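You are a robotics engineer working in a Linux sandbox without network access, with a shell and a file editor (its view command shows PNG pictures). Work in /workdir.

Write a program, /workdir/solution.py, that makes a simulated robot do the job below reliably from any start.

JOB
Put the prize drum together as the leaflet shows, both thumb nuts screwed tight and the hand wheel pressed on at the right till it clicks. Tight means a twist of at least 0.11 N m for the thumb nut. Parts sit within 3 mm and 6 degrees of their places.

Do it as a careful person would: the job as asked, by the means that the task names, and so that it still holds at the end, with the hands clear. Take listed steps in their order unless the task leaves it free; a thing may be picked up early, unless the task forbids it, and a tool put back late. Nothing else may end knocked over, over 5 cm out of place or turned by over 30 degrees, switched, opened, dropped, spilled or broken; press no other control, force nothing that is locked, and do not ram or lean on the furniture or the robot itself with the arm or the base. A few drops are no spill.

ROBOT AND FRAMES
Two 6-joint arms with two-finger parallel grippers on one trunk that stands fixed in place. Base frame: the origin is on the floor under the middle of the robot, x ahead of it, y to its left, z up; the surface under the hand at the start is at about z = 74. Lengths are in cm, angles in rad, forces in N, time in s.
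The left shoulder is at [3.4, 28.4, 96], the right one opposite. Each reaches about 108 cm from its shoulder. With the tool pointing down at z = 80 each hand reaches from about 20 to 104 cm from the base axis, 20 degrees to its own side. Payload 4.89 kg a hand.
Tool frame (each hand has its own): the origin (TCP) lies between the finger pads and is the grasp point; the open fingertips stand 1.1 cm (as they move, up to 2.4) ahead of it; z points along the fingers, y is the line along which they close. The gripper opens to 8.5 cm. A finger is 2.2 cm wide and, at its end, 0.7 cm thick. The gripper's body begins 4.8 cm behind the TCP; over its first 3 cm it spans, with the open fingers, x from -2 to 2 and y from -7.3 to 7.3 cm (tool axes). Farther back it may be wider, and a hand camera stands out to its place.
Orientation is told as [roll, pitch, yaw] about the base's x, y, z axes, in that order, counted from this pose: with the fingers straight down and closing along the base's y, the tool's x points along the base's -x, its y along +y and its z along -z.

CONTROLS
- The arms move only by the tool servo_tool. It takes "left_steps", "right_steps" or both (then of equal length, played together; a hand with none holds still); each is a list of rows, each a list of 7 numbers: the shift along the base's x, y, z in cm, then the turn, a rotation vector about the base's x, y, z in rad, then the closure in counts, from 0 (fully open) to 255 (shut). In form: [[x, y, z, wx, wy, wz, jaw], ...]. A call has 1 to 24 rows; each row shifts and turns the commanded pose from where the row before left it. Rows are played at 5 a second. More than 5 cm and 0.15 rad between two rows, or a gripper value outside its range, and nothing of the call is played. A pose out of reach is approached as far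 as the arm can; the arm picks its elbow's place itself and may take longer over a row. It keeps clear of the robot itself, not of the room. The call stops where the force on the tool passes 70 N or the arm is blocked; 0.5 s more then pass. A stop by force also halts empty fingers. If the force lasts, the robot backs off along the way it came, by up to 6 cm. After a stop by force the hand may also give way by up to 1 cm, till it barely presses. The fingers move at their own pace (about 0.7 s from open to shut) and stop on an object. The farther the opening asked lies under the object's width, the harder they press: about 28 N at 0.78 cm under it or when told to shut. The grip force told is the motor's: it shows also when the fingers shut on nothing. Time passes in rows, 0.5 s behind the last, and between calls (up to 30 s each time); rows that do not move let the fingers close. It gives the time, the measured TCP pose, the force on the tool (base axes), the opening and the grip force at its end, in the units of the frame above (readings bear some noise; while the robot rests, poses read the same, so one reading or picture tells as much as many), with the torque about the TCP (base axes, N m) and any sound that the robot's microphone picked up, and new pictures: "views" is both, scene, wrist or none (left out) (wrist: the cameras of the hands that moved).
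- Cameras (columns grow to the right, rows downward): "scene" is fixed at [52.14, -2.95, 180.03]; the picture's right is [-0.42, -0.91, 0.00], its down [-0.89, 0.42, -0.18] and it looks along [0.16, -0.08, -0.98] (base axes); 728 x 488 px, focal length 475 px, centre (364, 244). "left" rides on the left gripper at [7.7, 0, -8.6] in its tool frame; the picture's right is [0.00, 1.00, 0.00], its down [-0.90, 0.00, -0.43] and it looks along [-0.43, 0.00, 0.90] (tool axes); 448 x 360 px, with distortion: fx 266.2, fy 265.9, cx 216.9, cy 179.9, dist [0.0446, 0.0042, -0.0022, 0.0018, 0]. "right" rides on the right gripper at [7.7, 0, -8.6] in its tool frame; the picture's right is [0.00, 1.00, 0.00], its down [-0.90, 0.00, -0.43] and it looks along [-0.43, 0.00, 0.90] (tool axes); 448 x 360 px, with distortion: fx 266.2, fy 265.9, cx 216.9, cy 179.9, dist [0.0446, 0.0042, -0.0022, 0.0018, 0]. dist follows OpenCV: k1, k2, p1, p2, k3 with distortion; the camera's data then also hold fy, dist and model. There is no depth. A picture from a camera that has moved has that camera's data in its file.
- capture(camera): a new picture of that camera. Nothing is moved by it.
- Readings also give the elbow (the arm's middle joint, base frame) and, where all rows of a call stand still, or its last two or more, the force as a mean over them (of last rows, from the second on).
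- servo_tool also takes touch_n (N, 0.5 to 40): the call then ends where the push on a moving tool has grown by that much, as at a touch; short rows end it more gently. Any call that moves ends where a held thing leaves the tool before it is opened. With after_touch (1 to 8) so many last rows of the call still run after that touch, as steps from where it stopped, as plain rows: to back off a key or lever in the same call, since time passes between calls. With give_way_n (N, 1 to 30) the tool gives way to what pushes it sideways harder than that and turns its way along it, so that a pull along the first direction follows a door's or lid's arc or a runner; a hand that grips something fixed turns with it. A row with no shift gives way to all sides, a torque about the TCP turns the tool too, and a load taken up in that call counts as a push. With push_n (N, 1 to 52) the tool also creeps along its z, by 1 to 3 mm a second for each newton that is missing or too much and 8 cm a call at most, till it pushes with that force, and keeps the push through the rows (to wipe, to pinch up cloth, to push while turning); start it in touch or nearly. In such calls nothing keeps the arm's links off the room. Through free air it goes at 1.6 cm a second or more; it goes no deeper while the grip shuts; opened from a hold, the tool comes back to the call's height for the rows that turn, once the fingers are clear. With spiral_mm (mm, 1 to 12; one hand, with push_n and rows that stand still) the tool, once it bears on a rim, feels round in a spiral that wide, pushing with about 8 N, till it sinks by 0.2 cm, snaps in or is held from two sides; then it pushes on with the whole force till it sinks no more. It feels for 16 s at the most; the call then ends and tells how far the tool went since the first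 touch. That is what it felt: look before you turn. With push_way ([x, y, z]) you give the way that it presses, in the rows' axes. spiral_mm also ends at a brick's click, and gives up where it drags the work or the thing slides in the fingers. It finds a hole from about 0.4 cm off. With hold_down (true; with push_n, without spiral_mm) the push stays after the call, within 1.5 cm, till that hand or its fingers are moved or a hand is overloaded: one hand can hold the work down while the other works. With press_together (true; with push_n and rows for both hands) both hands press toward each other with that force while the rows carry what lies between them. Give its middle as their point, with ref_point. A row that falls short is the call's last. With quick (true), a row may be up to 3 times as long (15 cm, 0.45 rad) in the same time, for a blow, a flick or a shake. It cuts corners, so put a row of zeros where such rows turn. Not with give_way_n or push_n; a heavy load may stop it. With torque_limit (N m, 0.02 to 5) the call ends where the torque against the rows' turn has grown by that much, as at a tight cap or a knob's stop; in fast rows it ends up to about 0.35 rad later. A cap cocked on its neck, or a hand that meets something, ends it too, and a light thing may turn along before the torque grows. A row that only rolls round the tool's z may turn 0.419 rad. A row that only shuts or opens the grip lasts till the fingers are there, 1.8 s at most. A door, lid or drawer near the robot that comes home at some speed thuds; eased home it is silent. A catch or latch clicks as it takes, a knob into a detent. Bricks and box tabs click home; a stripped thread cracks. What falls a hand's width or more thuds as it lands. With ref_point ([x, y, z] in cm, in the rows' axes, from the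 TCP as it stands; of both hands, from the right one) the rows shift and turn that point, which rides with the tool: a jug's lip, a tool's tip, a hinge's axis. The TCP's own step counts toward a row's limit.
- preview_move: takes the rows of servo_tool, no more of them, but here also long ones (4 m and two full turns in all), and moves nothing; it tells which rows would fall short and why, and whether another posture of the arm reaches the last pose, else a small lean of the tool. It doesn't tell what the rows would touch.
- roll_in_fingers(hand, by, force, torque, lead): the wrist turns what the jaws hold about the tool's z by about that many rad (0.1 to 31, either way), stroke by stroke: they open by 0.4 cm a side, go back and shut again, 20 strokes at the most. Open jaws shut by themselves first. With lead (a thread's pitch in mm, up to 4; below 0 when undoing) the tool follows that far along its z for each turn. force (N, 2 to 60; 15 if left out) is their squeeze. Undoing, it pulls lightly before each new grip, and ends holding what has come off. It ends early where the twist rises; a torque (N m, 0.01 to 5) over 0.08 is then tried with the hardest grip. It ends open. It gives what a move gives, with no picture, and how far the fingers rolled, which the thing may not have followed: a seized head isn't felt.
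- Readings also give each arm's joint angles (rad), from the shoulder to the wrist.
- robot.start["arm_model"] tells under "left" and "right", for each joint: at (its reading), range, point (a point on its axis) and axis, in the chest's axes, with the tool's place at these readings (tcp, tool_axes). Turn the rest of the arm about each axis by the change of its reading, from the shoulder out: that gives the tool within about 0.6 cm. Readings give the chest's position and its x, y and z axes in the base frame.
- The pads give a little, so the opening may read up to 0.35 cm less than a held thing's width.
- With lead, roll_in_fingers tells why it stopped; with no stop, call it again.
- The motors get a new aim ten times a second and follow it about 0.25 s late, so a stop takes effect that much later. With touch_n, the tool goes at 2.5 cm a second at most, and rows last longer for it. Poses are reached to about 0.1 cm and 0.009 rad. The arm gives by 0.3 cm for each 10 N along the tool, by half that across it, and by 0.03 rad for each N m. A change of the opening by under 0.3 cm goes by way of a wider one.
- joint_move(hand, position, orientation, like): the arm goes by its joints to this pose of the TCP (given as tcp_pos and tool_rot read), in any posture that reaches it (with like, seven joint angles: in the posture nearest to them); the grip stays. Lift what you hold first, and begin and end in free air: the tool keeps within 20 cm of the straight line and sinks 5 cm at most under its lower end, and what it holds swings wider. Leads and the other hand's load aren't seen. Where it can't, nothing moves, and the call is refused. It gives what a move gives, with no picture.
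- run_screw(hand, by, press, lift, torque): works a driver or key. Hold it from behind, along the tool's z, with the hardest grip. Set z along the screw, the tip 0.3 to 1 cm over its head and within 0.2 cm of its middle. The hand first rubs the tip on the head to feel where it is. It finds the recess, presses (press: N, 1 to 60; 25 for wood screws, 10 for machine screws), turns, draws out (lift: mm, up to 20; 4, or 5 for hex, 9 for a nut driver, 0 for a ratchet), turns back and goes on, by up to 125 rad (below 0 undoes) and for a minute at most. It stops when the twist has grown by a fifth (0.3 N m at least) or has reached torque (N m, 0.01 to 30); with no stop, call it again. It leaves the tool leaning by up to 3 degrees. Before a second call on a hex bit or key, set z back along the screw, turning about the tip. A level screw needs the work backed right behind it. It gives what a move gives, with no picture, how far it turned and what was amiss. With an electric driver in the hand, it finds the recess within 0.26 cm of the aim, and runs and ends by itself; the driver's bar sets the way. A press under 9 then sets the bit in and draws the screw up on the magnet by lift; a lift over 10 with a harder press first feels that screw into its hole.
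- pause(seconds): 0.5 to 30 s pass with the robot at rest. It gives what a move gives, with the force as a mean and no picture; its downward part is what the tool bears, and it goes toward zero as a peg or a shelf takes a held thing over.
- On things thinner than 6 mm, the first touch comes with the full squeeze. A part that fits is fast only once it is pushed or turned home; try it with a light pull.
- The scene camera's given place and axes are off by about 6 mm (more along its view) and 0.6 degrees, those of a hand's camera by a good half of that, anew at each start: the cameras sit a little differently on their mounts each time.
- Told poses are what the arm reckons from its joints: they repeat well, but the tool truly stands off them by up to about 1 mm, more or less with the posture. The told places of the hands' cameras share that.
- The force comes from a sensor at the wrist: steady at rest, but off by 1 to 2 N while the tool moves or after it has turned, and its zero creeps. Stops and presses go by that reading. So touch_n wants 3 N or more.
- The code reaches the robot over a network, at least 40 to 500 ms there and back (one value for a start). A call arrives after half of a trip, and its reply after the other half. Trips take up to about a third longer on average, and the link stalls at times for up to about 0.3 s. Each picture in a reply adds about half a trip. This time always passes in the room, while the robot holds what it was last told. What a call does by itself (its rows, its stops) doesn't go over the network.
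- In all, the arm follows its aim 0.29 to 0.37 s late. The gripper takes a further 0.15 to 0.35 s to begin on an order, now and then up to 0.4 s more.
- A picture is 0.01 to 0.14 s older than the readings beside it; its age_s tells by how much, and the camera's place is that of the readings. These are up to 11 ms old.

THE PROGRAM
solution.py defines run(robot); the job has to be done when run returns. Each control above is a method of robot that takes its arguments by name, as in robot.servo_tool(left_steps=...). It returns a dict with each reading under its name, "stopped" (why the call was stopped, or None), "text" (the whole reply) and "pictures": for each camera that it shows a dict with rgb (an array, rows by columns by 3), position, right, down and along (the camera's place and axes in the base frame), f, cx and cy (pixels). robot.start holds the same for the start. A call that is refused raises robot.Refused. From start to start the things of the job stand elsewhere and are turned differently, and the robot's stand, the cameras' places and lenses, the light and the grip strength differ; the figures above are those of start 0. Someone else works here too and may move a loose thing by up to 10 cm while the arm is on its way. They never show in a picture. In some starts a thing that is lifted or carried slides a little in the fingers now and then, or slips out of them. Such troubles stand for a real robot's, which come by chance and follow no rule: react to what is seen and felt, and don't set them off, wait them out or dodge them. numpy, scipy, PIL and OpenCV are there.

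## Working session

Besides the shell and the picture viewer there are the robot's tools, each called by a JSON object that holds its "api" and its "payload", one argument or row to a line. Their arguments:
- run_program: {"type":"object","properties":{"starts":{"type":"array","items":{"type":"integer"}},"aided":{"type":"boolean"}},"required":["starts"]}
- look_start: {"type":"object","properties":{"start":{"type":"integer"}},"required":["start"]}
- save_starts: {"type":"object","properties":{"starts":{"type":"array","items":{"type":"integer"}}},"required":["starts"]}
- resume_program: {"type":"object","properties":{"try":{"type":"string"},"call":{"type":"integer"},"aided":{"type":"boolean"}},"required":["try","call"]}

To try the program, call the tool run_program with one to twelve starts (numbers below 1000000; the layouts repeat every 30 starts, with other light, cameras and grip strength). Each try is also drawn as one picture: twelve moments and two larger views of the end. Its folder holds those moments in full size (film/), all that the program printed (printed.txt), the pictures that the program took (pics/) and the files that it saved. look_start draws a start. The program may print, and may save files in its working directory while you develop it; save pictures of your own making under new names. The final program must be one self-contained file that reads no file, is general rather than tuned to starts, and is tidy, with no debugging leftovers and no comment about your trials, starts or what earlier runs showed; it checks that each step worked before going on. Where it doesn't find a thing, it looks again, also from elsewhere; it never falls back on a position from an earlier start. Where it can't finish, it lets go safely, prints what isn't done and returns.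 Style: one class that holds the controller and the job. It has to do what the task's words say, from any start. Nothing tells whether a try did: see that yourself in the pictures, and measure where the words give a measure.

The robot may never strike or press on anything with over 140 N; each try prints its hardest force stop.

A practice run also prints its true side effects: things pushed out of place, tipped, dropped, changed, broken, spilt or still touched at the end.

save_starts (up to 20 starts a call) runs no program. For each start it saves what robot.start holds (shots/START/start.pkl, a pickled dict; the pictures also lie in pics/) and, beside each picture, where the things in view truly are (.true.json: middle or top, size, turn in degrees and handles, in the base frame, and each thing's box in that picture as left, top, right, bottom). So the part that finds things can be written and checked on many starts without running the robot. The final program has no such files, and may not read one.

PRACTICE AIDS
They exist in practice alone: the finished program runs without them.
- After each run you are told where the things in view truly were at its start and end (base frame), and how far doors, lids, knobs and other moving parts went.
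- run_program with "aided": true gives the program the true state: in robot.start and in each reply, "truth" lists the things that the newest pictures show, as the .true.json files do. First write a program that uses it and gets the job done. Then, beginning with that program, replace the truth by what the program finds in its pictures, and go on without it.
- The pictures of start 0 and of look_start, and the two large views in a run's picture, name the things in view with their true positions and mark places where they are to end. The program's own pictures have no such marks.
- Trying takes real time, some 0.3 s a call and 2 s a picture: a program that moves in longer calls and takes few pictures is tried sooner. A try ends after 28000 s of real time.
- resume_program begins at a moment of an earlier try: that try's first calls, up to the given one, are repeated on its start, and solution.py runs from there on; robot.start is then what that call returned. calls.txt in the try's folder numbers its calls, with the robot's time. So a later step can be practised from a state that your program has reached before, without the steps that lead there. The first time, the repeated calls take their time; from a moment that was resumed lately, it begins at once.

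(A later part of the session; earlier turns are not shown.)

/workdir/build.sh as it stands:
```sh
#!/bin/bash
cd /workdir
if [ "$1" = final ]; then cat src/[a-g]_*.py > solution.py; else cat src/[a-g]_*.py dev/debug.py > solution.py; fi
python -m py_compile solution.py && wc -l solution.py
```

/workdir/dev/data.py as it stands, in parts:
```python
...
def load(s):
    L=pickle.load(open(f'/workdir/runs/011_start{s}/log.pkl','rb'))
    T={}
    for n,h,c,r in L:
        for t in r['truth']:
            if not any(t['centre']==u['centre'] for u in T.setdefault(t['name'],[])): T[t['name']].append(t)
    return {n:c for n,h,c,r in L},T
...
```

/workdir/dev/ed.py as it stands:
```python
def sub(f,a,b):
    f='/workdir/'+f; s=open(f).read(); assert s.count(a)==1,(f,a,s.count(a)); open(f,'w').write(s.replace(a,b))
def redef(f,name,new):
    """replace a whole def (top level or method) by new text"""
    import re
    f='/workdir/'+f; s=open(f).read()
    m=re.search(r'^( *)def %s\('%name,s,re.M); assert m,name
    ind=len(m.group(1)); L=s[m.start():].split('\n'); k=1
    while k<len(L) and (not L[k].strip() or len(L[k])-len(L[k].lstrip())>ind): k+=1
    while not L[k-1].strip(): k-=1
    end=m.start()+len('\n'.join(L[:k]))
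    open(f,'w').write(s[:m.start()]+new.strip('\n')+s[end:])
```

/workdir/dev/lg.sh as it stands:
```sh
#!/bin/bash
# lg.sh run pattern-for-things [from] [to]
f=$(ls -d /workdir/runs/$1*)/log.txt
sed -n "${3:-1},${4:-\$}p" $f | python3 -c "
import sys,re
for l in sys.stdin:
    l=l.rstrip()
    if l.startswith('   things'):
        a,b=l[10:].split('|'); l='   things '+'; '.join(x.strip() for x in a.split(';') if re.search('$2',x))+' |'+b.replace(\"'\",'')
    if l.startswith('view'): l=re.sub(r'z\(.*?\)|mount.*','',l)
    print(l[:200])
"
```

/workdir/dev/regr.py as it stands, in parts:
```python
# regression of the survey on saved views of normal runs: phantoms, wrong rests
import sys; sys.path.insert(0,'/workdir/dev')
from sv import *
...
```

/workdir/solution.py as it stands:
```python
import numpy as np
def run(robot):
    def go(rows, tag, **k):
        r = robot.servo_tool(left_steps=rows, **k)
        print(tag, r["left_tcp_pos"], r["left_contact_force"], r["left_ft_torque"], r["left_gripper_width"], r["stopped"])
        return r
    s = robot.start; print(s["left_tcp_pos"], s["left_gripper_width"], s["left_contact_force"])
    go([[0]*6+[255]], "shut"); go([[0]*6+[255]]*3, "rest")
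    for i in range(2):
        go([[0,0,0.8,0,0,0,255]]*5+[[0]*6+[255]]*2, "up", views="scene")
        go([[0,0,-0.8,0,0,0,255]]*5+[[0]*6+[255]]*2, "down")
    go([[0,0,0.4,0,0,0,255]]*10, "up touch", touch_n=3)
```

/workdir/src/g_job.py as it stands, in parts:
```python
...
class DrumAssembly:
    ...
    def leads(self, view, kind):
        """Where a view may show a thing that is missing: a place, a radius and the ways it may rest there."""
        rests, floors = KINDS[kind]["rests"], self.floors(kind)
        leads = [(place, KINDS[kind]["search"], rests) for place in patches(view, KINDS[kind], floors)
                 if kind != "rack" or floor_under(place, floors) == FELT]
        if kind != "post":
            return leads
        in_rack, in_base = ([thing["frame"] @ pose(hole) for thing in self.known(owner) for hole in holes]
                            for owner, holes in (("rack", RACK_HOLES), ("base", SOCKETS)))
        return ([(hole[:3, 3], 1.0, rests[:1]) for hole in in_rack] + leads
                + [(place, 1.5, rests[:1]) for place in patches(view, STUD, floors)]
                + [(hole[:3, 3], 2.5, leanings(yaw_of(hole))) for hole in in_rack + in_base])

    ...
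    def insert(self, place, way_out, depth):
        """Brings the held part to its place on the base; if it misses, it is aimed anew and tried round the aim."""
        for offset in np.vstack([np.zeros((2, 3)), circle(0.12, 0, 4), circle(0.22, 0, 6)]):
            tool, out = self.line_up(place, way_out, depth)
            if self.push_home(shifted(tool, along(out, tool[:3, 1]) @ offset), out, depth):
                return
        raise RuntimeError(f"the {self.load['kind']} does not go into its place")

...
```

```bash
cd /workdir && python - <<'EOF'
import sys; sys.path.insert(0,'/workdir/dev')
from ed import *
sub('src/g_job.py','''(("rack", RACK_HOLES), ("base", SOCKETS)))''','''(("rack", RACK_HOLES), ("base", SOCKETS[-self.expected[kind]:])))''')
EOF
./build.sh; (python dev/regr.py 0 025_ > /tmp/r0 2>&1 & python dev/regr.py 1 025_ > /tmp/r1 2>&1; wait); cat /tmp/r0 /tmp/r1
```

```text
1668 solution.py
025_start120 48s []
025_start122 47s []
025_start124 47s []
025_start126 48s []
025_start128 51s []
025_start130 43s ['v3 scene post [75.3 12.3 80. ] r0/0 m0.64 s0.80 e2.4', 'v3 scene post [66.5 12.8 80. ] r0/0 m0.62 s0.81 e2.4', 'v3 scene nut [78.3 24.6 74.9] r0/0 m1.38 s0.97 e2.5', 'v3 scene nut [66.6 24.8 74.9] r0/0 m1.36 s0.93 e2.6', 'v4 scene post [75.  11.9 80.8] r0/0 m0.73 s0.87 e2.6', 'v4 scene post [66.2 12.4 80.8] r0/0 m0.65 s0.89 e2.6', 'v4 scene nut [78.  24.2 75.7] r0/0 m1.38 s0.98 e2.8', 'v4 scene nut [66.3 24.3 75.7] r0/0 m1.36 s0.97 e2.9']
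025_start121 55s []
025_start123 62s []
025_start125 50s []
025_start127 48s []
025_start129 46s []
025_start131 44s ['v3 scene nut [61.4 21.3 74.9] r0/0 m1.22 s0.83 e2.8', 'v3 scene nut [72.8 21.2 74.9] r0/0 m1.26 s0.77 e2.9', 'v4 scene post [59.3 17.3 80.8] r0/0 m0.33 s0.90 e2.4', 'v4 scene post [68.4 17.  80.8] r0/0 m0.35 s0.81 e2.5', 'v4 scene nut [72.5 21.1 75.7] r0/0 m1.14 s1.00 e2.5', 'v4 scene nut [61.2 21.1 75.7] r0/0 m1.11 s1.00 e2.4']
```

```bash
cd /workdir && ./build.sh && grep -n "sticks in its hole\|def polished\|just_seen" solution.py | head
```

```text
1668 solution.py
589:def polished(view, thing):
1357:            just_seen = view and thing["seen_in"] == view["number"]
1358:            if just_seen and self.is_at(hand, stand_off, 1.5, 0.3):
1362:            if just_seen and count > 2:
1387:            raise RuntimeError("the post sticks in its hole")
```

{"api": "run_program", "payload": {
  "starts": [146,147,148,149,150,151,152,153,154,155,156,157],
  "aided": true
}}

```text
start 146: the program ran to its end; ended at 991 s after 389 calls; force stops 0; side effects: none; picture: runs/029_start146/film.png
truly, at the start (base frame, cm): drum base middle [73.7, -17.4, 75.4], turned -85.0 degrees; drum post middle [62.7, 13.9, 80.9], turned 7.0 degrees; drum post middle [71.6, 15.0, 80.9], turned 7.0 degrees; prize drum middle [68.7, -45.1, 79.6], turned 144.0 degrees; catch dish middle [58.3, -2.9, 75.1], turned 43.0 degrees; thumb nut middle [66.2, 28.2, 75.7], turned -146.0 degrees; thumb nut middle [52.4, 27.1, 75.7], turned 86.0 degrees; hand wheel middle [54.8, -39.5, 76.2], turned -178.0 degrees; drum post tray middle [64.5, 19.7, 75.2], turned -83.0 degrees; drum wheel tray middle [64.4, -43.9, 74.7], turned -97.0 degrees
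truly, at the end (base frame, cm): drum base middle [73.7, -17.4, 75.4], turned -85.0 degrees; drum post middle [75.9, -10.3, 81.0], turned 95.0 degrees; drum post middle [77.3, -24.0, 81.0], turned -85.0 degrees; prize drum middle [76.6, -18.0, 85.3], turned 7.0 degrees; catch dish middle [68.5, -17.9, 77.3], turned 49.0 degrees; thumb nut middle [75.8, -10.2, 87.0], turned 176.0 degrees; thumb nut middle [77.3, -24.1, 87.0], turned 83.0 degrees; hand wheel middle [77.6, -27.3, 85.3], turned -175.0 degrees; drum wheel tray middle [64.4, -43.9, 74.7], turned -97.0 degrees
truly, parts that move: fan dial turns from 0 (shut) to 70 (open) degrees: 0 at the start, 0 to 0 on the way, 0 at the end; fan rotor turns from 0 (shut) to 360 (open) degrees: -0 at the start, -0 to -0 on the way, -0 at the end
Setback with the right post in its socket: the post has slipped in the fingers.
The prize drum is put together.

start 147: the program ran to its end; ended at 875 s after 349 calls; force stops 0; side effects: none; picture: runs/029_start147/film.png
truly, at the start (base frame, cm): drum base middle [63.4, -11.6, 75.4], turned -152.0 degrees; drum post middle [60.4, 12.0, 80.9], turned -4.0 degrees; drum post middle [69.4, 11.3, 80.9], turned -4.0 degrees; prize drum middle [69.0, -47.5, 79.6], turned 144.0 degrees; catch dish middle [54.0, 25.9, 75.9], turned -104.0 degrees; thumb nut middle [78.7, 12.0, 74.9], turned 55.0 degrees; thumb nut middle [67.6, 27.2, 75.7], turned -135.0 degrees; hand wheel middle [50.6, -39.4, 75.4], turned 18.0 degrees; drum post tray middle [63.3, 17.3, 75.2], turned -94.0 degrees
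truly, at the end (base frame, cm): drum base middle [63.4, -11.6, 75.4], turned -152.0 degrees; drum post middle [58.8, -17.4, 81.0], turned 28.0 degrees; drum post middle [70.9, -11.0, 81.0], turned 28.0 degrees; prize drum middle [64.1, -14.6, 85.3], turned 117.0 degrees; catch dish middle [61.0, -6.9, 77.3], turned -106.0 degrees; thumb nut middle [58.7, -17.4, 87.0], turned 55.0 degrees; thumb nut middle [71.0, -11.0, 87.0], turned -41.0 degrees; hand wheel middle [55.8, -18.9, 85.3], turned 118.0 degrees
Setback with the hand wheel pressed on: the wheel does not sit in its place.
The prize drum is put together.

start 148: the program ran to its end; ended at 785 s after 304 calls; force stops 0; side effects: none; picture: runs/029_start148/film.png
truly, at the start (base frame, cm): drum base middle [59.6, -1.6, 75.4], turned -25.0 degrees; drum post middle [56.5, 20.7, 80.9], turned 2.0 degrees; drum post middle [65.5, 20.9, 80.9], turned 2.0 degrees; prize drum middle [67.2, -32.2, 79.6], turned 153.0 degrees; catch dish middle [50.7, 35.7, 75.9], turned 10.0 degrees; thumb nut middle [69.9, 24.5, 75.7], turned -53.0 degrees; thumb nut middle [64.1, 33.9, 75.7], turned -114.0 degrees; hand wheel middle [45.7, -30.5, 75.4], turned -15.0 degrees; drum wheel tray middle [62.7, -31.5, 74.7], turned -91.0 degrees; prize drum leaflet middle [90.7, -1.1, 87.3], turned -97.0 degrees; drum post tray middle [58.9, 26.2, 75.2], turned -88.0 degrees
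truly, at the end (base frame, cm): drum base middle [59.6, -1.6, 75.4], turned -25.0 degrees; drum post middle [67.1, -1.8, 81.0], turned -25.0 degrees; drum post middle [54.7, 4.0, 81.0], turned -25.0 degrees; prize drum middle [61.7, 0.8, 85.3], turned 65.0 degrees; catch dish middle [57.4, -6.3, 77.3], turned 15.0 degrees; thumb nut middle [54.6, 4.0, 87.0], turned -61.0 degrees; thumb nut middle [67.2, -1.8, 87.0], turned -105.0 degrees; hand wheel middle [70.2, -3.2, 85.3], turned 65.0 degrees; drum post tray middle [58.9, 26.2, 75.2], turned -88.0 degrees; drum wheel tray middle [62.7, -31.5, 74.7], turned -91.0 degrees
The prize drum is put together.

start 149: the program ran to its end; ended at 1041 s after 397 calls; force stops 0; side effects: none; picture: runs/029_start149/film.png
truly, at the start (base frame, cm): drum base middle [66.3, -10.9, 75.4], turned -5.0 degrees; drum post middle [60.2, 13.6, 80.9], turned -9.0 degrees; drum post middle [69.0, 12.1, 80.9], turned -9.0 degrees; prize drum middle [70.1, -43.6, 79.6], turned 174.0 degrees; catch dish middle [62.6, 28.4, 75.9], turned -105.0 degrees; thumb nut middle [73.0, 25.3, 75.7], turned -6.0 degrees; thumb nut middle [58.8, 20.9, 75.7], turned -164.0 degrees; hand wheel middle [56.2, -39.0, 76.2], turned 75.0 degrees; prize drum leaflet middle [95.4, -15.0, 87.3], turned -88.0 degrees; drum wheel tray middle [65.6, -44.1, 74.7], turned -76.0 degrees; drum post tray middle [63.5, 18.6, 75.2], turned -99.0 degrees
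truly, at the end (base frame, cm): drum base middle [66.3, -10.9, 75.4], turned -5.0 degrees; drum post middle [59.8, -7.3, 80.9], turned -5.0 degrees; drum post middle [73.3, -8.5, 80.9], turned -5.0 degrees; prize drum middle [67.5, -7.9, 85.3], turned -95.0 degrees; catch dish middle [65.9, -16.0, 77.3], turned -112.0 degrees; thumb nut middle [59.7, -7.3, 87.0], turned -8.0 degrees; thumb nut middle [73.3, -8.5, 87.0], turned -168.0 degrees; hand wheel middle [76.8, -8.7, 85.3], turned 85.0 degrees
Setback with the right thumb nut screwed tight: the fingers missed the nut.
The prize drum is put together.

start 150: the program ran to its end; ended at 871 s after 315 calls; force stops 0; side effects: none; picture: runs/029_start150/film.png
truly, at the start (base frame, cm): drum base middle [72.6, -17.1, 75.4], turned -54.0 degrees; drum post middle [70.9, 7.0, 80.9], turned -4.0 degrees; drum post middle [79.9, 6.4, 80.9], turned -4.0 degrees; prize drum middle [81.4, -48.2, 79.6], turned 152.0 degrees; catch dish middle [69.6, 22.1, 75.9], turned 26.0 degrees; thumb nut middle [84.8, 21.4, 75.7], turned -3.0 degrees; thumb nut middle [78.4, 10.7, 75.7], turned -25.0 degrees; hand wheel middle [61.2, -52.3, 75.6], turned 105.0 degrees; drum post tray middle [73.7, 12.3, 75.2], turned -94.0 degrees; drum wheel tray middle [76.9, -47.5, 74.7], turned -92.0 degrees; prize drum leaflet middle [107.1, -17.4, 87.3], turned -87.0 degrees
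truly, at the end (base frame, cm): drum base middle [72.6, -17.1, 75.4], turned -54.0 degrees; drum post middle [79.0, -20.8, 80.9], turned -54.0 degrees; drum post middle [70.9, -9.8, 81.0], turned -54.0 degrees; prize drum middle [75.5, -16.0, 85.3], turned 37.0 degrees; catch dish middle [68.4, -20.2, 77.3], turned 32.0 degrees; thumb nut middle [70.9, -9.7, 87.0], turned -12.0 degrees; thumb nut middle [79.0, -20.8, 87.0], turned -20.0 degrees; hand wheel middle [81.1, -23.5, 85.3], turned -144.0 degrees
The prize drum is put together.

start 151: the program ran to its end; ended at 854 s after 320 calls; force stops 0; side effects: none; picture: runs/029_start151/film.png
truly, at the start (base frame, cm): drum base middle [73.4, -10.3, 75.4], turned -87.0 degrees; drum post middle [61.4, 19.6, 80.9], turned 0.0 degrees; drum post middle [70.4, 19.6, 80.9], turned 0.0 degrees; prize drum middle [68.1, -37.2, 79.6], turned 152.0 degrees; catch dish middle [70.2, 7.1, 75.1], turned 17.0 degrees; thumb nut middle [63.3, 31.3, 75.7], turned -136.0 degrees; thumb nut middle [60.5, 25.5, 75.7], turned 119.0 degrees; hand wheel middle [59.7, -30.7, 76.2], turned -141.0 degrees; drum post tray middle [63.9, 25.1, 75.2], turned -90.0 degrees; drum wheel tray middle [63.7, -36.1, 74.7], turned -96.0 degrees
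truly, at the end (base frame, cm): drum base middle [73.4, -10.3, 75.4], turned -87.0 degrees; drum post middle [76.8, -16.9, 80.9], turned 93.0 degrees; drum post middle [76.0, -3.3, 81.0], turned -87.0 degrees; prize drum middle [76.5, -11.0, 85.3], turned 3.0 degrees; catch dish middle [68.3, -10.6, 77.3], turned 19.0 degrees; thumb nut middle [76.0, -3.2, 87.0], turned 176.0 degrees; thumb nut middle [76.8, -16.9, 87.0], turned 137.0 degrees; hand wheel middle [77.0, -20.4, 85.3], turned -177.0 degrees; drum wheel tray middle [63.7, -36.1, 74.7], turned -96.0 degrees
The prize drum is put together.

start 152: the program ran to its end; ended at 427 s after 179 calls; force stops 0; side effects: none; picture: runs/029_start152/film.png
truly, at the start (base frame, cm): drum base middle [63.8, -16.8, 75.4], turned 93.0 degrees; drum post middle [64.7, 12.6, 80.9], turned 2.0 degrees; drum post middle [73.7, 12.9, 80.9], turned 2.0 degrees; prize drum middle [69.5, -47.4, 79.6], turned 139.0 degrees; catch dish middle [46.8, 1.0, 75.1], turned -11.0 degrees; thumb nut middle [73.4, 24.2, 75.7], turned -109.0 degrees; thumb nut middle [64.3, 28.0, 75.7], turned -72.0 degrees; hand wheel middle [50.9, -43.5, 75.4], turned 146.0 degrees; drum post tray middle [67.0, 18.2, 75.2], turned -88.0 degrees; drum wheel tray middle [65.3, -45.7, 74.7], turned -105.0 degrees; prize drum leaflet middle [98.9, -15.4, 87.3], turned -89.0 degrees
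truly, at the end (base frame, cm): drum base middle [63.8, -16.8, 75.4], turned 93.0 degrees; drum post middle [60.5, -10.2, 80.9], turned -87.0 degrees; drum post middle [61.2, -23.8, 80.9], turned 94.0 degrees; prize drum middle [69.5, -47.4, 79.6], turned 139.0 degrees; catch dish middle [69.0, -16.5, 77.3], turned -9.0 degrees; thumb nut middle [73.4, 24.2, 75.7], turned -109.0 degrees; thumb nut middle [64.3, 28.0, 75.7], turned -72.0 degrees; hand wheel middle [50.9, -43.5, 75.4], turned 146.0 degrees; drum wheel tray middle [65.3, -45.7, 74.7], turned -105.0 degrees
Setback with the left post in its socket: the post has slipped in the fingers.
Setback with the left post in its socket: the right hand fell short of its aim.
Setback with the left post in its socket: the right hand fell short of its aim.
Setback with the left post in its socket: the right hand fell short of its aim.
Setback with the left post in its socket: the right hand fell short of its aim.
CUT OFF by the dev hook

start 153: the program ran to its end; ended at 911 s after 330 calls; force stops 0; side effects: none; picture: runs/029_start153/film.png
truly, at the start (base frame, cm): drum base middle [69.2, -16.1, 75.4], turned 101.0 degrees; drum post middle [62.5, 12.0, 80.9], turned 0.0 degrees; drum post middle [71.5, 12.0, 80.9], turned 0.0 degrees; prize drum middle [71.7, -44.2, 79.6], turned 163.0 degrees; catch dish middle [49.2, 0.1, 75.1], turned -139.0 degrees; thumb nut middle [81.0, 9.2, 74.9], turned 19.0 degrees; thumb nut middle [69.1, 7.0, 75.7], turned -130.0 degrees; hand wheel middle [51.4, -33.6, 75.4], turned 84.0 degrees; drum post tray middle [65.0, 17.5, 75.2], turned -90.0 degrees; drum wheel tray middle [67.2, -44.4, 74.7], turned -81.0 degrees
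truly, at the end (base frame, cm): drum base middle [69.2, -16.1, 75.4], turned 101.0 degrees; drum post middle [65.0, -10.0, 81.0], turned -79.0 degrees; drum post middle [67.6, -23.4, 81.0], turned -79.0 degrees; prize drum middle [66.1, -15.9, 85.3], turned -169.0 degrees; catch dish middle [74.3, -15.1, 77.3], turned -143.0 degrees; thumb nut middle [65.0, -10.0, 87.0], turned -23.0 degrees; thumb nut middle [67.6, -23.5, 87.0], turned -114.0 degrees; hand wheel middle [64.3, -6.7, 85.3], turned 11.0 degrees
The prize drum is put together.

start 154: the program ran to its end; ended at 724 s after 310 calls; force stops 0; side effects: none; picture: runs/029_start154/film.png
truly, at the start (base frame, cm): drum base middle [53.1, -4.1, 75.4], turned 17.0 degrees; drum post middle [54.0, 19.2, 80.9], turned -5.0 degrees; drum post middle [62.9, 18.4, 80.9], turned -5.0 degrees; prize drum middle [61.2, -40.9, 79.6], turned 164.0 degrees; catch dish middle [55.8, 33.4, 75.9], turned 28.0 degrees; thumb nut middle [49.1, 23.8, 75.7], turned 14.0 degrees; thumb nut middle [47.4, 31.8, 75.7], turned -100.0 degrees; hand wheel middle [47.8, -20.6, 75.4], turned 129.0 degrees; drum post tray middle [57.0, 24.5, 75.2], turned -95.0 degrees; prize drum leaflet middle [89.4, -10.1, 87.3], turned -78.0 degrees
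truly, at the end (base frame, cm): drum base middle [53.1, -4.1, 75.4], turned 17.0 degrees; drum post middle [58.7, 0.8, 80.9], turned 17.0 degrees; drum post middle [45.7, -3.2, 80.9], turned 17.0 degrees; prize drum middle [53.2, -0.9, 85.3], turned 107.0 degrees; catch dish middle [54.6, -9.1, 77.3], turned 29.0 degrees; thumb nut middle [45.7, -3.2, 87.0], turned 94.0 degrees; thumb nut middle [58.7, 0.8, 87.0], turned -95.0 degrees; hand wheel middle [62.2, 1.8, 85.3], turned 107.0 degrees; drum wheel tray middle [56.7, -41.0, 74.7], turned -80.0 degrees; drum post tray middle [57.0, 24.5, 75.2], turned -95.0 degrees
The prize drum is put together.

start 155: the program ran to its end; ended at 790 s after 309 calls; force stops 0; side effects: none; picture: runs/029_start155/film.png
truly, at the start (base frame, cm): drum base middle [65.3, -11.5, 75.4], turned -135.0 degrees; drum post middle [64.2, 14.4, 80.9], turned -11.0 degrees; drum post middle [73.0, 12.6, 80.9], turned -11.0 degrees; prize drum middle [70.5, -45.4, 79.6], turned 143.0 degrees; catch dish middle [58.3, 17.5, 75.9], turned 3.0 degrees; thumb nut middle [76.2, 17.0, 75.7], turned 39.0 degrees; thumb nut middle [63.5, 29.9, 75.7], turned -9.0 degrees; hand wheel middle [63.1, -35.7, 76.2], turned -65.0 degrees; drum wheel tray middle [66.4, -43.5, 74.7], turned -107.0 degrees; drum post tray middle [67.7, 19.3, 75.2], turned -101.0 degrees; prize drum leaflet middle [96.7, -11.7, 87.3], turned -83.0 degrees
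truly, at the end (base frame, cm): drum base middle [65.3, -11.5, 75.4], turned -135.0 degrees; drum post middle [62.6, -18.5, 80.9], turned 45.0 degrees; drum post middle [72.2, -8.8, 81.0], turned 45.0 degrees; prize drum middle [66.8, -14.3, 85.3], turned -44.0 degrees; catch dish middle [61.6, -7.8, 77.3], turned 2.0 degrees; thumb nut middle [62.6, -18.5, 87.0], turned 38.0 degrees; thumb nut middle [72.3, -8.7, 87.0], turned -4.0 degrees; hand wheel middle [60.2, -20.9, 85.3], turned -45.0 degrees
The prize drum is put together.

start 156: the program ran to its end; ended at 831 s after 314 calls; force stops 0; side effects: none; picture: runs/029_start156/film.png
truly, at the start (base frame, cm): drum base middle [67.4, -10.9, 75.4], turned 142.0 degrees; drum post middle [61.9, 15.8, 80.9], turned -10.0 degrees; drum post middle [70.8, 14.2, 80.9], turned -10.0 degrees; prize drum middle [69.1, -44.4, 79.6], turned 153.0 degrees; catch dish middle [56.3, 22.5, 75.9], turned 37.0 degrees; thumb nut middle [76.4, 25.5, 75.7], turned -115.0 degrees; thumb nut middle [66.6, 27.7, 75.7], turned -124.0 degrees; hand wheel middle [61.5, -27.8, 75.4], turned 161.0 degrees; drum post tray middle [65.4, 20.7, 75.2], turned -100.0 degrees
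truly, at the end (base frame, cm): drum base middle [67.4, -10.9, 75.4], turned 142.0 degrees; drum post middle [71.0, -17.5, 81.0], turned -38.0 degrees; drum post middle [60.2, -9.1, 80.9], turned -38.0 degrees; prize drum middle [64.9, -12.8, 85.3], turned -127.0 degrees; catch dish middle [70.6, -6.8, 77.3], turned 29.0 degrees; thumb nut middle [71.1, -17.5, 87.0], turned -122.0 degrees; thumb nut middle [60.2, -9.1, 87.0], turned -131.0 degrees; hand wheel middle [57.5, -7.0, 85.3], turned -128.0 degrees; drum wheel tray middle [64.6, -43.7, 74.7], turned -90.0 degrees
The prize drum is put together.

start 157: the program ran to its end; ended at 819 s after 349 calls; force stops 0; side effects: none; picture: runs/029_start157/film.png
truly, at the start (base frame, cm): drum base middle [61.7, -2.6, 75.4], turned -88.0 degrees; drum post middle [49.5, 19.2, 80.9], turned -4.0 degrees; drum post middle [58.5, 18.7, 80.9], turned -4.0 degrees; prize drum middle [60.3, -42.0, 79.6], turned 142.0 degrees; catch dish middle [41.7, 18.4, 75.9], turned -44.0 degrees; thumb nut middle [58.9, 29.3, 75.7], turned 71.0 degrees; thumb nut middle [50.9, 33.0, 75.7], turned 141.0 degrees; hand wheel middle [50.4, -20.4, 75.4], turned -9.0 degrees; drum post tray middle [52.3, 24.6, 75.2], turned -94.0 degrees; drum wheel tray middle [56.0, -40.4, 74.7], turned -102.0 degrees; prize drum leaflet middle [89.1, -5.3, 87.3], turned -74.0 degrees
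truly, at the end (base frame, cm): drum base middle [61.7, -2.6, 75.4], turned -88.0 degrees; drum post middle [64.5, 4.3, 81.0], turned 92.0 degrees; drum post middle [64.9, -9.3, 80.9], turned -88.0 degrees; prize drum middle [64.8, -3.4, 85.3], turned 2.0 degrees; catch dish middle [56.5, -2.8, 77.3], turned -43.0 degrees; thumb nut middle [64.9, -9.3, 87.0], turned 82.0 degrees; thumb nut middle [64.5, 4.4, 87.0], turned 143.0 degrees; hand wheel middle [65.1, -12.8, 85.3], turned 1.0 degrees; drum wheel tray middle [56.0, -40.4, 74.7], turned -102.0 degrees; drum post tray middle [52.3, 24.6, 75.2], turned -94.0 degrees
Setback with the right thumb nut screwed tight: the fingers missed the nut.
The prize drum is put together.
```

```bash
cd /workdir && dev/lg.sh 029_start152 'post' 30 | tail -60
```

```text
    c80 l 12 (60.41 -10.20 84.01) F(0.4 -0.2 0.7) w 2.2 stopped in row 16 (left hand): touch
  push post True (60.38 -10.12 83.96)z(0.00 -0.00 -1.00)y93 err (0.03 -0.08 0.05)
view 13 left c86 t228 (60.45 -10.22 91.01)y93 
   refind base (63.70 -16.77 73.87)z(-0.00 -0.00 1.00)y93 moved (-0.04 0.03 -0.13) (0.0 -0.0 -0.0) m1.33 s0.85 L356
   refind sits (60.35 -10.24 74.68)z(0.00 0.00 1.00)y93 moved (-0.10 -0.01 0.01) (0.3 0.1 -0.1) m0.80 s0.85 L169
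  sits post True
=== mount post c86 t228 cpu 82
  plan post 0.8 left 1.6 (73.60 12.80 84.04)z(0.00 -0.00 -1.00)y92
view 14 left c91 t236 (73.66 12.86 91.02)y92 
   things post(73.6 12.9 80.8) r0/0 y-178 m1.02 s0.91 | missing []
  plan post 0.4 left 1.6 (73.65 12.84 84.09)z(-0.00 0.00 -1.00)y92
    c95 l 5 (73.69 12.81 84.11) F(-0.4 0.4 0.5) w 3.15
  lifted post 0.50
    c101 l  (69.43 -10.67 90.73) F(0.6 -0.5 -3.1) w 0.0 stopped in row 14 (left hand): the held thing left the tool
!! call c101 the post has slipped in the fingers
view 15 scene c112 t274
     rejected foreseen post (71.1 14.2 80.8) r0/0 m0.20 s0.40
     rejected foreseen post (63.1 10.9 80.8) r0/0 m0.33 s0.39
   things post(76.1 -6.2 75.1) r90/0 y47 m1.26 s1.00 | missing []
view 16 right c117 t302 (66.47 -45.93 101.58)y180 
   things  | missing []
view 17 right c122 t328 (64.93 -17.09 101.40)y180 
   things post(77.2 -6.1 75.1) r90/0 y47 m1.19 s0.86 | missing []
view 18 left c131 t346 (68.13 17.93 101.39)y-180 
   things  | missing []
view 19 right c140 t363 (64.27 -23.76 98.31)y180 
   refind base (63.79 -16.79 73.86)z(0.00 0.00 1.00)y93 moved (-0.00 0.08 0.03) (0.0 -0.0 0.0) m1.27 s0.89 L401
   refind sits (60.84 -23.91 74.71)z(0.01 -0.01 1.00)y93 moved (-0.24 0.30 0.01) (0.2 -0.7 -0.2) m0.25 s0.42 L89
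     rejected foreseen post (60.9 -24.0 80.7) p1 m0.25 s0.42
  sits post False
=== mount post c140 t363 cpu 125
  plan post 5.5 right 1.6 (79.77 -8.48 76.93)z(-0.19 0.18 -0.97)y137
view 20 right c145 t372 (81.10 -9.79 83.75)y137 
   things post(77.3 -6.0 75.0) r90/0 y47 m1.27 s0.95 | missing []
  plan post 4.9 right 1.6 (79.85 -8.41 76.91)z(-0.18 0.17 -0.97)y137
    c150 r 5 (79.91 -8.52 76.99) F(-0.2 -0.2 0.0) w 3.15
  lifted post 0.90
view 21 right c161 t400 (60.00 -23.82 87.81)y-178
   refind load (61.75 -23.71 78.38)z(0.02 -0.00 1.00)y93 moved (0.01 0.11 0.00) (0.9 0.0 0.0) m1.34 s0.98 L143
   refind base (63.75 -16.88 73.99)z(-0.00 -0.00 1.00)y93 moved (-0.04 -0.09 -0.01) (0.0 -0.0 0.3) m1.05 s0.73 L166
    c165 r 12 (59.28 -23.92 84.89) F(1.9 2.7 1.3) w 1.6
    c166 r 12 (59.28 -23.92 84.25) F(-0.1 0.7 2.2) w 1.6 stopped in row 14 (right hand): touch
  push post True (59.24 -23.98 84.18)z(0.97 0.06 -0.24)y-177 err (0.04 0.06 0.07)
    c168 r  (53.88 -24.26 85.74) F(0.0 -0.1 -0.5) w 3.19 right hand out of reach, approached as far as the arm can: row 4 (row 4: joint 4 at its end (1 is at the shoulder); short by 1.4 cm and 0.0 rad
    c169 r  (53.40 -24.23 85.97) F(0.0 0.0 -0.3) w 3.19 right hand out of reach, approached as far as the arm can: row 1 (row 1: joint 4 at its end (1 is at the shoulder); short by 0.8 cm and 0.0 rad)
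    c170 r  (53.19 -24.25 86.07) F(-0.2 -0.2 -0.2) w 3.19 right hand out of reach, approached as far as the arm can: row 1 (row 1: joint 4 at its end (1 is at the shoulder); short by 0.8 cm and 0.017 
!! move c170 the right hand fell short of its aim
    c171 r  (52.49 -24.20 86.41) F(-0.2 0.1 -0.3) w 3.19 right hand out of reach, approached as far as the arm can: row 1 (row 1: joint 4 at its end (1 is at the shoulder); short by 1.0 cm and 0.0 rad
    c172 r  (51.97 -24.13 86.70) F(-0.2 -0.2 -0.2) w 3.19 right hand out of reach, approached as far as the arm can: row 1 (row 1: joint 4 at its end (1 is at the shoulder); short by 0.9 cm and 0.017 
    c173 r  (51.59 -24.09 86.80) F(-0.1 0.2 -0.3) w 3.19 right hand out of reach, approached as far as the arm can: row 1 (row 1: joint 4 at its end (1 is at the shoulder); short by 1.5 cm and 0.017 r
!! move c173 the right hand fell short of its aim
    c174 r  (50.82 -24.08 87.14) F(-0.3 0.3 -0.5) w 3.19 right hand out of reach, approached as far as the arm can: row 1 (row 1: joint 4 at its end (1 is at the shoulder); short by 1.0 cm and 0.0 rad
    c175 r  (50.22 -24.00 87.51) F(-0.7 0.2 -0.7) w 3.19 right hand out of reach, approached as far as the arm can: row 1 (row 1: joint 4 at its end (1 is at the shoulder); short by 0.9 cm and 0.0 rad
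    c176 r  (49.49 -23.99 87.83) F(-0.4 -0.2 -0.5) w 3.19 right hand out of reach, approached as far as the arm can: row 1 (row 1: joint 4 at its end (1 is at the shoulder); short by 1.1 cm and 0.017 
!! move c176 the right hand fell short of its aim
    c177 r  (48.73 -23.91 88.18) F(-0.4 0.3 -0.5) w 3.19 right hand out of reach, approached as far as the arm can: row 1 (row 1: joint 4 at its end (1 is at the shoulder); short by 1.0 cm and 0.0 rad
    c178 r  (48.09 -23.86 88.52) F(-0.4 0.0 -0.5) w 3.19 right hand out of reach, approached as far as the arm can: row 1 (row 1: joint 4 at its end (1 is at the shoulder); short by 0.9 cm and 0.0 rad
    c179 r  (47.37 -23.76 88.86) F(-0.4 -0.1 -0.4) w 3.19 right hand out of reach, approached as far as the arm can: row 1 (row 1: joint 4 at its end (1 is at the shoulder); short by 1.0 cm and 0.017 
!! move c179 the right hand fell short of its aim
end cpu 127
```

```bash
cd /workdir && grep -h lifted runs/029_*/log.txt | sort | awk '{k=$2; if(!(k in mn)||$3<mn[k])mn[k]=$3; if(!(k in mx)||$3>mx[k])mx[k]=$3; n[k]++} END{for(k in n)print k,n[k],mn[k],mx[k]}'; for s in 147 149 157; do echo == $s; grep -n -B9 -A2 '!!' runs/029_start$s/log.txt | cut -c1-200 | grep -v things; done
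```

```text
drum 11 0.20 2.70
dish 12 -0.40 2.10
wheel 12 -4.80 7.30
nut 22 -5.00 2.90
post 27 -1.40 1.40
== 147
152-  push wheel True (54.41 -19.72 86.18)z(0.43 0.22 -0.88)y-152 err (0.69 0.45 0.06)
153-view 32 right c306 t784 (52.10 -20.79 92.48)z(0.42 0.22 -0.88)y-153 mount(7.76 -0.11 -8.51)w8.53
154-   refind base (63.37 -11.72 73.99)z(-0.00 0.00 1.00)y-153 moved (0.05 -0.01 -0.01) (-0.1 -0.1 -0.0) m1.02 s0.76 L360
155-   refind sits (57.09 -18.29 85.36)z(-0.89 -0.46 -0.01)y-63 moved (-0.05 0.04 -0.40) (0.7 -0.1 -0.1) m1.31 s0.92 L215
156-  sits wheel False
157-view 33 right c311 t792 (57.84 -18.69 102.82)z(-0.25 -0.06 -0.97)y-165 mount(7.76 -0.11 -8.51)w8.53
158-   refind base (63.42 -11.67 74.00)z(-0.00 0.00 1.00)y-152 moved (0.04 0.05 -0.00) (-0.0 -0.1 0.3) m1.10 s0.76 L276
159-   refind sits (57.18 -18.29 85.37)z(-0.88 -0.47 -0.04)y-62 moved (-0.03 -0.00 -0.41) (2.1 0.1 -0.0) m1.05 s0.60 L103
160-  sits wheel False
161:!! mount c311 the wheel does not sit in its place
162-view 34 scene c316 t799  
== 149
85-  sits drum True
86-=== mount nut c161 t389 cpu 84
87-  plan nut 1.3 left 2.7 (73.06 25.16 77.78)z(0.00 0.00 -1.00)y-180 
88-  plan nut 1.2 right 2.7 (58.84 20.84 77.79)z(0.00 0.00 -1.00)y-90 
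89-view 20 right c166 t400 (58.84 20.78 84.74)z(0.00 0.00 -1.00)y-90 mount(7.71 0.10 -8.75)w8.52
91-  plan nut 1.3 left 2.7 (73.17 25.28 77.78)z(0.00 0.00 -1.00)y-180 
92-  plan nut 0.5 right 2.7 (58.96 20.96 77.54)z(0.00 0.00 -1.00)y-89 
93-    c171 r 5 (58.99 20.97 77.47) F(0.6 -0.1 0.3) w 4.32 
94:!! reach_for c175 the fingers missed the nut
95-view 21 scene c186 t440  
96-     rejected  wheel (99.1 60.7 76.1) r90/0 m0.72 s0.59
== 157
85-  sits drum True
86-=== mount nut c143 t318 cpu 84
87-  plan nut 1.2 left 2.7 (58.92 29.10 77.76)z(0.00 0.00 -1.00)y180 
88-  plan nut 1.1 left 2.7 (50.99 32.86 77.83)z(0.00 0.00 -1.00)y-180 
89-view 20 left c153 t336 (51.01 32.83 84.86)z(0.00 0.01 -1.00)y180 mount(7.43 0.14 -8.59)w8.53
91-  plan nut 0.6 left 2.7 (59.04 29.22 77.79)z(0.00 -0.00 -1.00)y180 
92-  plan nut 0.3 left 2.7 (50.89 32.97 77.60)z(0.00 -0.00 -1.00)y-180 
93-    c158 l 5 (50.90 32.99 77.59) F(0.3 0.4 0.3) w 4.28 
94:!! reach_for c159 the fingers missed the nut
95-view 21 scene c169 t360  
```

```bash
cd /workdir && for s in 146 147 148 150 153 154 156; do echo == $s; awk '/=== mount wheel/{p=1} p' runs/029_start$s/log.txt | grep -v "things\|plan" | cut -c1-170 | sed 's/stopped in row//; s/mount(.*//' | tail -n +4 | head -14; done; python - <<'EOF'
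import pickle,glob
s=pickle.load(open(sorted(glob.glob('/workdir/shots/*/start.pkl'))[0],'rb'))
for h in ('left','right'):
    m=s['arm_model'][h]
    print(h,[ (j['at'],j['range'],j['axis']) for j in m['joints']] if 'joints' in m else m)
EOF
```

```text
== 146
  lifted wheel 2.40
view 39 right c367 t948 (78.04 -31.79 87.82)z(-0.06 0.71 -0.70)y-85 
   refind load (77.81 -28.97 87.07)z(0.09 -1.00 -0.01)y3 moved (0.05 -0.05 -0.01) (-0.1 0.0 -0.0) m1.11 s0.98 L236
   refind base (73.70 -17.37 74.01)z(-0.00 -0.00 1.00)y-85 moved (-0.05 0.05 0.01) (0.1 -0.0 0.1) m1.05 s0.71 L344
    c371 r 5 (77.77 -29.58 86.16) F(1.2 -1.0 0.1) w 4.12  24 (right hand): touch
    c373 r 5 (77.83 -28.50 86.16) F(0.3 -1.2 1.2) w 4.12 heard: snap;  23 (right hand): touch
  push wheel True (77.76 -28.88 86.06)z(-0.07 0.70 -0.71)y-84 err (0.08 0.31 0.10)
view 40 right c380 t972 (78.30 -33.46 90.94)z(-0.07 0.70 -0.71)y-84 
   refind base (73.68 -17.55 74.02)z(0.00 -0.00 1.00)y-85 moved (-0.02 -0.17 0.02) (0.1 0.0 0.1) m1.06 s0.82 L347
   refind sits (77.50 -25.93 85.47)z(0.10 -0.99 -0.02)y6 moved (0.02 0.11 -0.31) (1.2 0.4 0.1) m1.30 s0.81 L231
  sits wheel True
view 41 right c385 t982 (71.44 -18.84 94.85)z(-0.25 0.07 -0.97)y165 
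   refind base (73.72 -17.28 73.92)z(-0.00 0.00 1.00)y-84 moved (0.04 0.27 -0.08) (-0.2 -0.1 0.4) m0.91 s0.67 L530
   refind sits (68.59 -17.84 76.18)z(-0.00 0.00 1.00)y-84 moved (0.05 0.05 0.07) (0.0 0.0 0.0) m1.59 s1.00 L56
== 147
  lifted wheel -1.50
view 31 right c292 t756 (51.87 -20.92 87.39)z(0.44 0.23 -0.87)y-153 
   refind load (54.19 -19.73 86.51)z(-0.89 -0.46 -0.02)y121 moved (0.01 0.00 0.01) (-1.1 -0.0 0.0) m1.06 s0.93 L315
   refind base (63.32 -11.71 73.96)z(-0.00 0.00 1.00)y-153 moved (-0.05 -0.11 -0.04) (-0.1 -0.1 0.1) m0.89 s0.82 L292
    c296 r 5 (53.92 -19.95 86.21) F(-2.3 -2.0 1.6) w 4.12 
    c297 r 5 (54.76 -19.34 86.26) F(-1.1 -0.6 1.3) w 4.12  22 (right hand): touch
    c299 r 5 (55.07 -19.28 86.25) F(-3.3 -1.3 0.6) w 4.12 heard: snap;  12 (right hand): touch
  push wheel True (54.41 -19.72 86.18)z(0.43 0.22 -0.88)y-152 err (0.69 0.45 0.06)
view 32 right c306 t784 (52.10 -20.79 92.48)z(0.42 0.22 -0.88)y-153 
   refind base (63.37 -11.72 73.99)z(-0.00 0.00 1.00)y-153 moved (0.05 -0.01 -0.01) (-0.1 -0.1 -0.0) m1.02 s0.76 L360
   refind sits (57.09 -18.29 85.36)z(-0.89 -0.46 -0.01)y-63 moved (-0.05 0.04 -0.40) (0.7 -0.1 -0.1) m1.31 s0.92 L215
  sits wheel False
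view 33 right c311 t792 (57.84 -18.69 102.82)z(-0.25 -0.06 -0.97)y-165 
   refind base (63.42 -11.67 74.00)z(-0.00 0.00 1.00)y-152 moved (0.04 0.05 -0.00) (-0.0 -0.1 0.3) m1.10 s0.76 L276
== 148
  lifted wheel 2.30
view 32 right c281 t738 (74.09 -5.17 87.30)z(-0.45 0.21 -0.87)y-25 
   refind load (71.74 -4.07 86.46)z(0.90 -0.43 -0.00)y7 moved (0.01 -0.02 0.00) (-0.3 -0.1 0.1) m1.18 s0.97 L308
   refind base (59.86 -1.53 73.98)z(-0.00 -0.00 1.00)y-26 moved (0.19 0.17 -0.02) (0.1 -0.1 -0.4) m0.85 s0.69 L292
    c285 r 5 (72.19 -4.03 86.14) F(1.5 -1.6 0.5) w 4.15 
    c286 r 5 (71.12 -3.39 86.20) F(2.0 -1.5 2.3) w 4.15 heard: snap;  24 (right hand): touch
  push wheel True (71.60 -3.83 86.13)z(-0.44 0.21 -0.87)y-25 err (-0.48 0.43 0.06)
view 33 right c293 t763 (74.19 -4.75 92.27)z(-0.45 0.21 -0.87)y-26 
   refind base (59.56 -1.41 73.93)z(0.00 -0.00 1.00)y-25 moved (-0.30 0.11 -0.07) (0.2 0.0 0.2) m1.16 s0.69 L354
   refind sits (68.92 -2.52 85.37)z(0.90 -0.43 -0.00)y65 moved (0.03 0.16 -0.09) (-0.1 -0.1 0.1) m1.28 s0.94 L224
  sits wheel True
view 34 right c299 t775 (60.36 -5.28 94.92)z(-0.25 -0.07 -0.97)y-165 
   refind base (59.61 -1.67 73.93)z(-0.00 0.01 1.00)y-25 moved (0.05 -0.26 -0.07) (-0.5 -0.1 0.3) m0.99 s0.62 L629
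   refind sits (57.45 -6.46 76.10)z(-0.00 0.01 1.00)y-25 moved (0.08 -0.07 -0.06) (0.0 0.1 0.0) m1.57 s0.91 L56
== 150
  lifted wheel -4.80
view 31 right c292 t823 (83.40 -26.79 86.93)z(-0.15 0.21 -0.97)y-54 
   refind load (82.07 -24.96 85.93)z(0.59 -0.81 -0.00)y36 moved (0.00 -0.07 -0.03) (-0.1 -0.0 0.1) m1.11 s0.94 L271
   refind base (72.41 -16.77 73.96)z(0.00 -0.00 1.00)y-54 moved (-0.17 0.36 -0.04) (0.2 0.1 -0.0) m1.00 s0.74 L293
    c296 r 5 (81.92 -24.71 86.31) F(-0.1 1.5 -0.5) w 4.13  21 (right hand): touch
    c298 r 5 (81.41 -23.89 86.36) F(1.4 -2.0 2.0) w 4.13 heard: snap;  23 (right hand): touch
  push wheel True (81.52 -24.10 86.23)z(-0.15 0.21 -0.97)y-53 err (-0.09 0.19 0.12)
view 32 right c305 t849 (82.55 -25.35 93.00)z(-0.16 0.20 -0.97)y-53 
   refind base (72.53 -16.85 73.99)z(0.00 -0.00 1.00)y-54 moved (0.12 -0.07 -0.01) (0.2 0.0 -0.1) m1.15 s0.79 L370
   refind sits (80.22 -22.26 85.38)z(0.59 -0.81 -0.01)y36 moved (0.02 0.10 -0.13) (0.2 -0.2 -0.1) m1.20 s0.96 L178
  sits wheel True
view 33 right c311 t862 (71.30 -19.93 94.84)z(-0.26 0.00 -0.96)y180 
   refind base (72.74 -17.07 73.90)z(-0.00 0.01 1.00)y-54 moved (0.21 -0.22 -0.10) (-0.4 -0.2 0.0) m1.01 s0.64 L628
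   refind sits (68.55 -20.24 76.12)z(-0.00 0.01 1.00)y-54 moved (0.10 -0.06 0.01) (0.1 0.1 -0.0) m1.60 s1.00 L57
== 153
  lifted wheel 0.50
view 32 right c307 t859 (63.53 -2.23 87.88)z(0.14 -0.68 -0.72)y102 
   refind load (64.09 -4.97 87.08)z(-0.20 0.98 0.00)y11 moved (-0.04 -0.04 -0.02) (-0.3 -0.0 0.0) m0.99 s0.85 L239
   refind base (69.25 -16.09 74.02)z(-0.00 0.00 1.00)y101 moved (-0.07 0.03 0.02) (-0.1 -0.0 -0.2) m0.91 s0.73 L345
    c311 r 5 (63.92 -4.60 86.12) F(-0.5 0.0 0.5) w 4.11 
    c312 r 5 (64.13 -5.61 86.19) F(-0.4 2.4 0.0) w 4.11 heard: snap;  22 (right hand): touch
  push wheel True (64.04 -5.06 86.08)z(0.13 -0.69 -0.71)y101 err (0.07 -0.51 0.09)
view 33 right c319 t885 (63.26 -0.88 90.99)z(0.13 -0.69 -0.71)y102 
   refind base (69.17 -16.08 74.04)z(-0.00 0.00 1.00)y101 moved (-0.08 0.01 0.04) (-0.1 -0.0 -0.0) m0.93 s0.77 L353
   refind sits (64.51 -8.12 85.41)z(-0.19 0.98 -0.01)y-169 moved (0.03 0.07 -0.30) (0.4 -0.3 0.4) m1.16 s0.81 L238
  sits wheel True
view 34 right c325 t899 (75.03 -12.17 94.85)z(-0.07 -0.25 -0.97)y-105 
   refind base (69.30 -16.08 74.02)z(-0.00 0.00 1.00)y101 moved (0.13 0.01 0.02) (-0.0 -0.1 0.2) m0.93 s0.62 L539
   refind sits (74.43 -15.01 76.21)z(-0.00 0.00 1.00)y101 moved (0.05 -0.05 -0.02) (0.1 0.1 0.1) m0.87 s0.94 L57
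== 154
  lifted wheel 1.70
view 31 left c289 t686 (66.54 2.65 84.53)z(-0.62 -0.38 -0.68)y-178 
   refind load (63.72 1.48 83.50)z(0.96 0.28 -0.03)y109 moved (0.02 0.05 0.08) (1.6 -0.0 -0.0) m1.03 s0.63 L227
   refind base (53.32 -4.07 73.93)z(-0.00 -0.00 1.00)y17 moved (0.17 0.32 -0.07) (0.1 -0.2 0.1) m1.07 s0.68 L539
    c293 l 5 (64.18 2.66 86.44) F(0.1 0.0 -0.6) w 4.13 
    c294 l 5 (63.12 2.30 86.47) F(3.0 1.2 -0.5) w 4.13 heard: snap;  24 (left hand): touch
  push wheel True (63.79 2.58 86.41)z(-0.60 -0.38 -0.70)y-177 err (-0.67 -0.28 0.06)
view 32 left c301 t708 (67.26 4.89 91.41)z(-0.60 -0.38 -0.71)y-177 
   refind base (53.36 -4.11 73.96)z(-0.00 -0.00 1.00)y17 moved (0.03 -0.04 -0.04) (0.1 -0.1 0.2) m1.13 s0.74 L380
   refind sits (60.92 1.29 85.18)z(0.96 0.29 -0.00)y107 moved (-0.06 -0.10 -0.17) (0.1 -0.3 0.2) m1.03 s0.83 L169
  sits wheel True
view 33 left c305 t714 (57.94 -9.07 94.87)z(-0.26 -0.00 -0.97)y180 
   refind base (53.41 -4.11 73.97)z(-0.01 -0.00 1.00)y17 moved (0.05 0.00 -0.03) (0.0 -0.3 -0.2) m1.09 s0.70 L462
   refind sits (54.90 -9.16 76.27)z(-0.01 -0.00 1.00)y17 moved (-0.04 -0.07 0.10) (-0.0 -0.2 0.0) m1.69 s1.00 L57
== 156
  lifted wheel 2.80
view 31 right c292 t786 (54.05 -4.31 87.85)z(0.57 -0.43 -0.70)y142 
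   refind load (56.26 -6.00 87.05)z(-0.79 0.61 0.00)y52 moved (0.01 -0.05 0.03) (0.5 0.0 -0.0) m1.10 s0.93 L252
   refind base (67.41 -10.86 74.01)z(-0.00 0.00 1.00)y142 moved (-0.10 0.05 0.01) (-0.1 -0.3 0.0) m1.00 s0.78 L356
    c296 r 5 (55.90 -5.81 86.07) F(-0.8 -0.2 -0.1) w 4.11 
    c297 r 5 (56.72 -6.43 86.11) F(-2.1 1.7 -0.7) w 4.11 heard: snap;  23 (right hand): touch
  push wheel True (56.20 -6.02 86.05)z(0.57 -0.43 -0.70)y142 err (0.51 -0.41 0.06)
view 32 right c304 t811 (52.83 -3.38 90.95)z(0.57 -0.44 -0.69)y142 
   refind base (67.37 -10.87 74.03)z(-0.00 0.00 1.00)y142 moved (-0.04 -0.01 0.03) (-0.1 -0.1 0.0) m1.01 s0.74 L362
   refind sits (58.62 -7.95 85.44)z(-0.79 0.61 -0.03)y-128 moved (0.05 0.07 -0.32) (1.5 -0.0 -0.2) m1.32 s0.77 L243
  sits wheel True
view 33 right c309 t820 (73.25 -8.29 94.86)z(-0.23 0.13 -0.97)y150 
   refind base (67.53 -10.95 74.01)z(-0.00 0.00 1.00)y142 moved (0.15 -0.08 0.01) (-0.1 -0.1 -0.1) m1.16 s0.75 L395
   refind sits (70.67 -6.76 76.21)z(-0.00 0.00 1.00)y142 moved (0.09 -0.03 0.00) (0.0 0.2 0.0) m1.63 s1.00 L58
left {'at': [0.18919, 0.03124, 0.0, 1.7085, 1.74097, 1.57045, 0.18919], 'range': [[-2.96706, 2.96706], [-1.65806, 1.95477], [0.0, 0.0], [0.03491, 2.86234], [-1.15192, 4.76475], [-2.96706, 2.96706], [-3.05433, 3.05433]], 'point': [[6.0, 42.0, 0.0], [3.41, 28.45, 0.0], [3.41, 28.45, 0.0], [7.18, 41.06, 42.48], [45.13, 33.8, 35.88], [42.74, 21.32, 35.88], [52.57, 19.44, 25.89]], 'axis': [[0.0, 0.0, -1.0], [0.188, 0.9822, 0.0], [0.0, 0.0, 0.0], [0.188, 0.9822, 0.0], [-0.188, -0.9822, 0.0], [0.9822, -0.188, 0.0011], [-0.001, 0.0005, 1.0]], 'slides': [False, False, False, False, False, False, False], 'tcp': [52.59, 19.43, 11.69], 'tool_axes': [[-1.0, 0.0, -0.001], [0.0, 1.0, -0.0005], [0.001, -0.0005, -1.0]]}
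right {'at': [0.05794, 0.26878, 0.0, 1.59087, 1.85843, 1.56992, 0.05864], 'range': [[-2.96706, 2.96706], [-1.65806, 1.95477], [0.0, 0.0], [0.03491, 2.86234], [-1.15192, 4.76475], [-2.96706, 2.96706], [-3.05433, 3.05433]], 'point': [[6.0, -42.0, 0.0], [5.2, -28.22, 0.0], [5.2, -28.22, 0.0], [17.22, -40.65, 40.97], [54.74, -38.47, 29.81], [54.0, -25.79, 29.81], [63.98, -25.21, 19.8]], 'axis': [[0.0, 0.0, 1.0], [-0.0579, 0.9983, 0.0], [0.0, 0.0, 0.0], [-0.0579, 0.9983, 0.0], [0.0579, -0.9983, 0.0], [-0.9983, -0.0579, 0.001], [-0.0011, 0.0009, -1.0]], 'slides': [False, False, False, False, False, False, False], 'tcp': [63.96, -25.19, 5.6], 'tool_axes': [[-1.0, 0.0007, 0.0011], [0.0007, 1.0, 0.0009], [-0.0011, 0.0009, -1.0]]}
```

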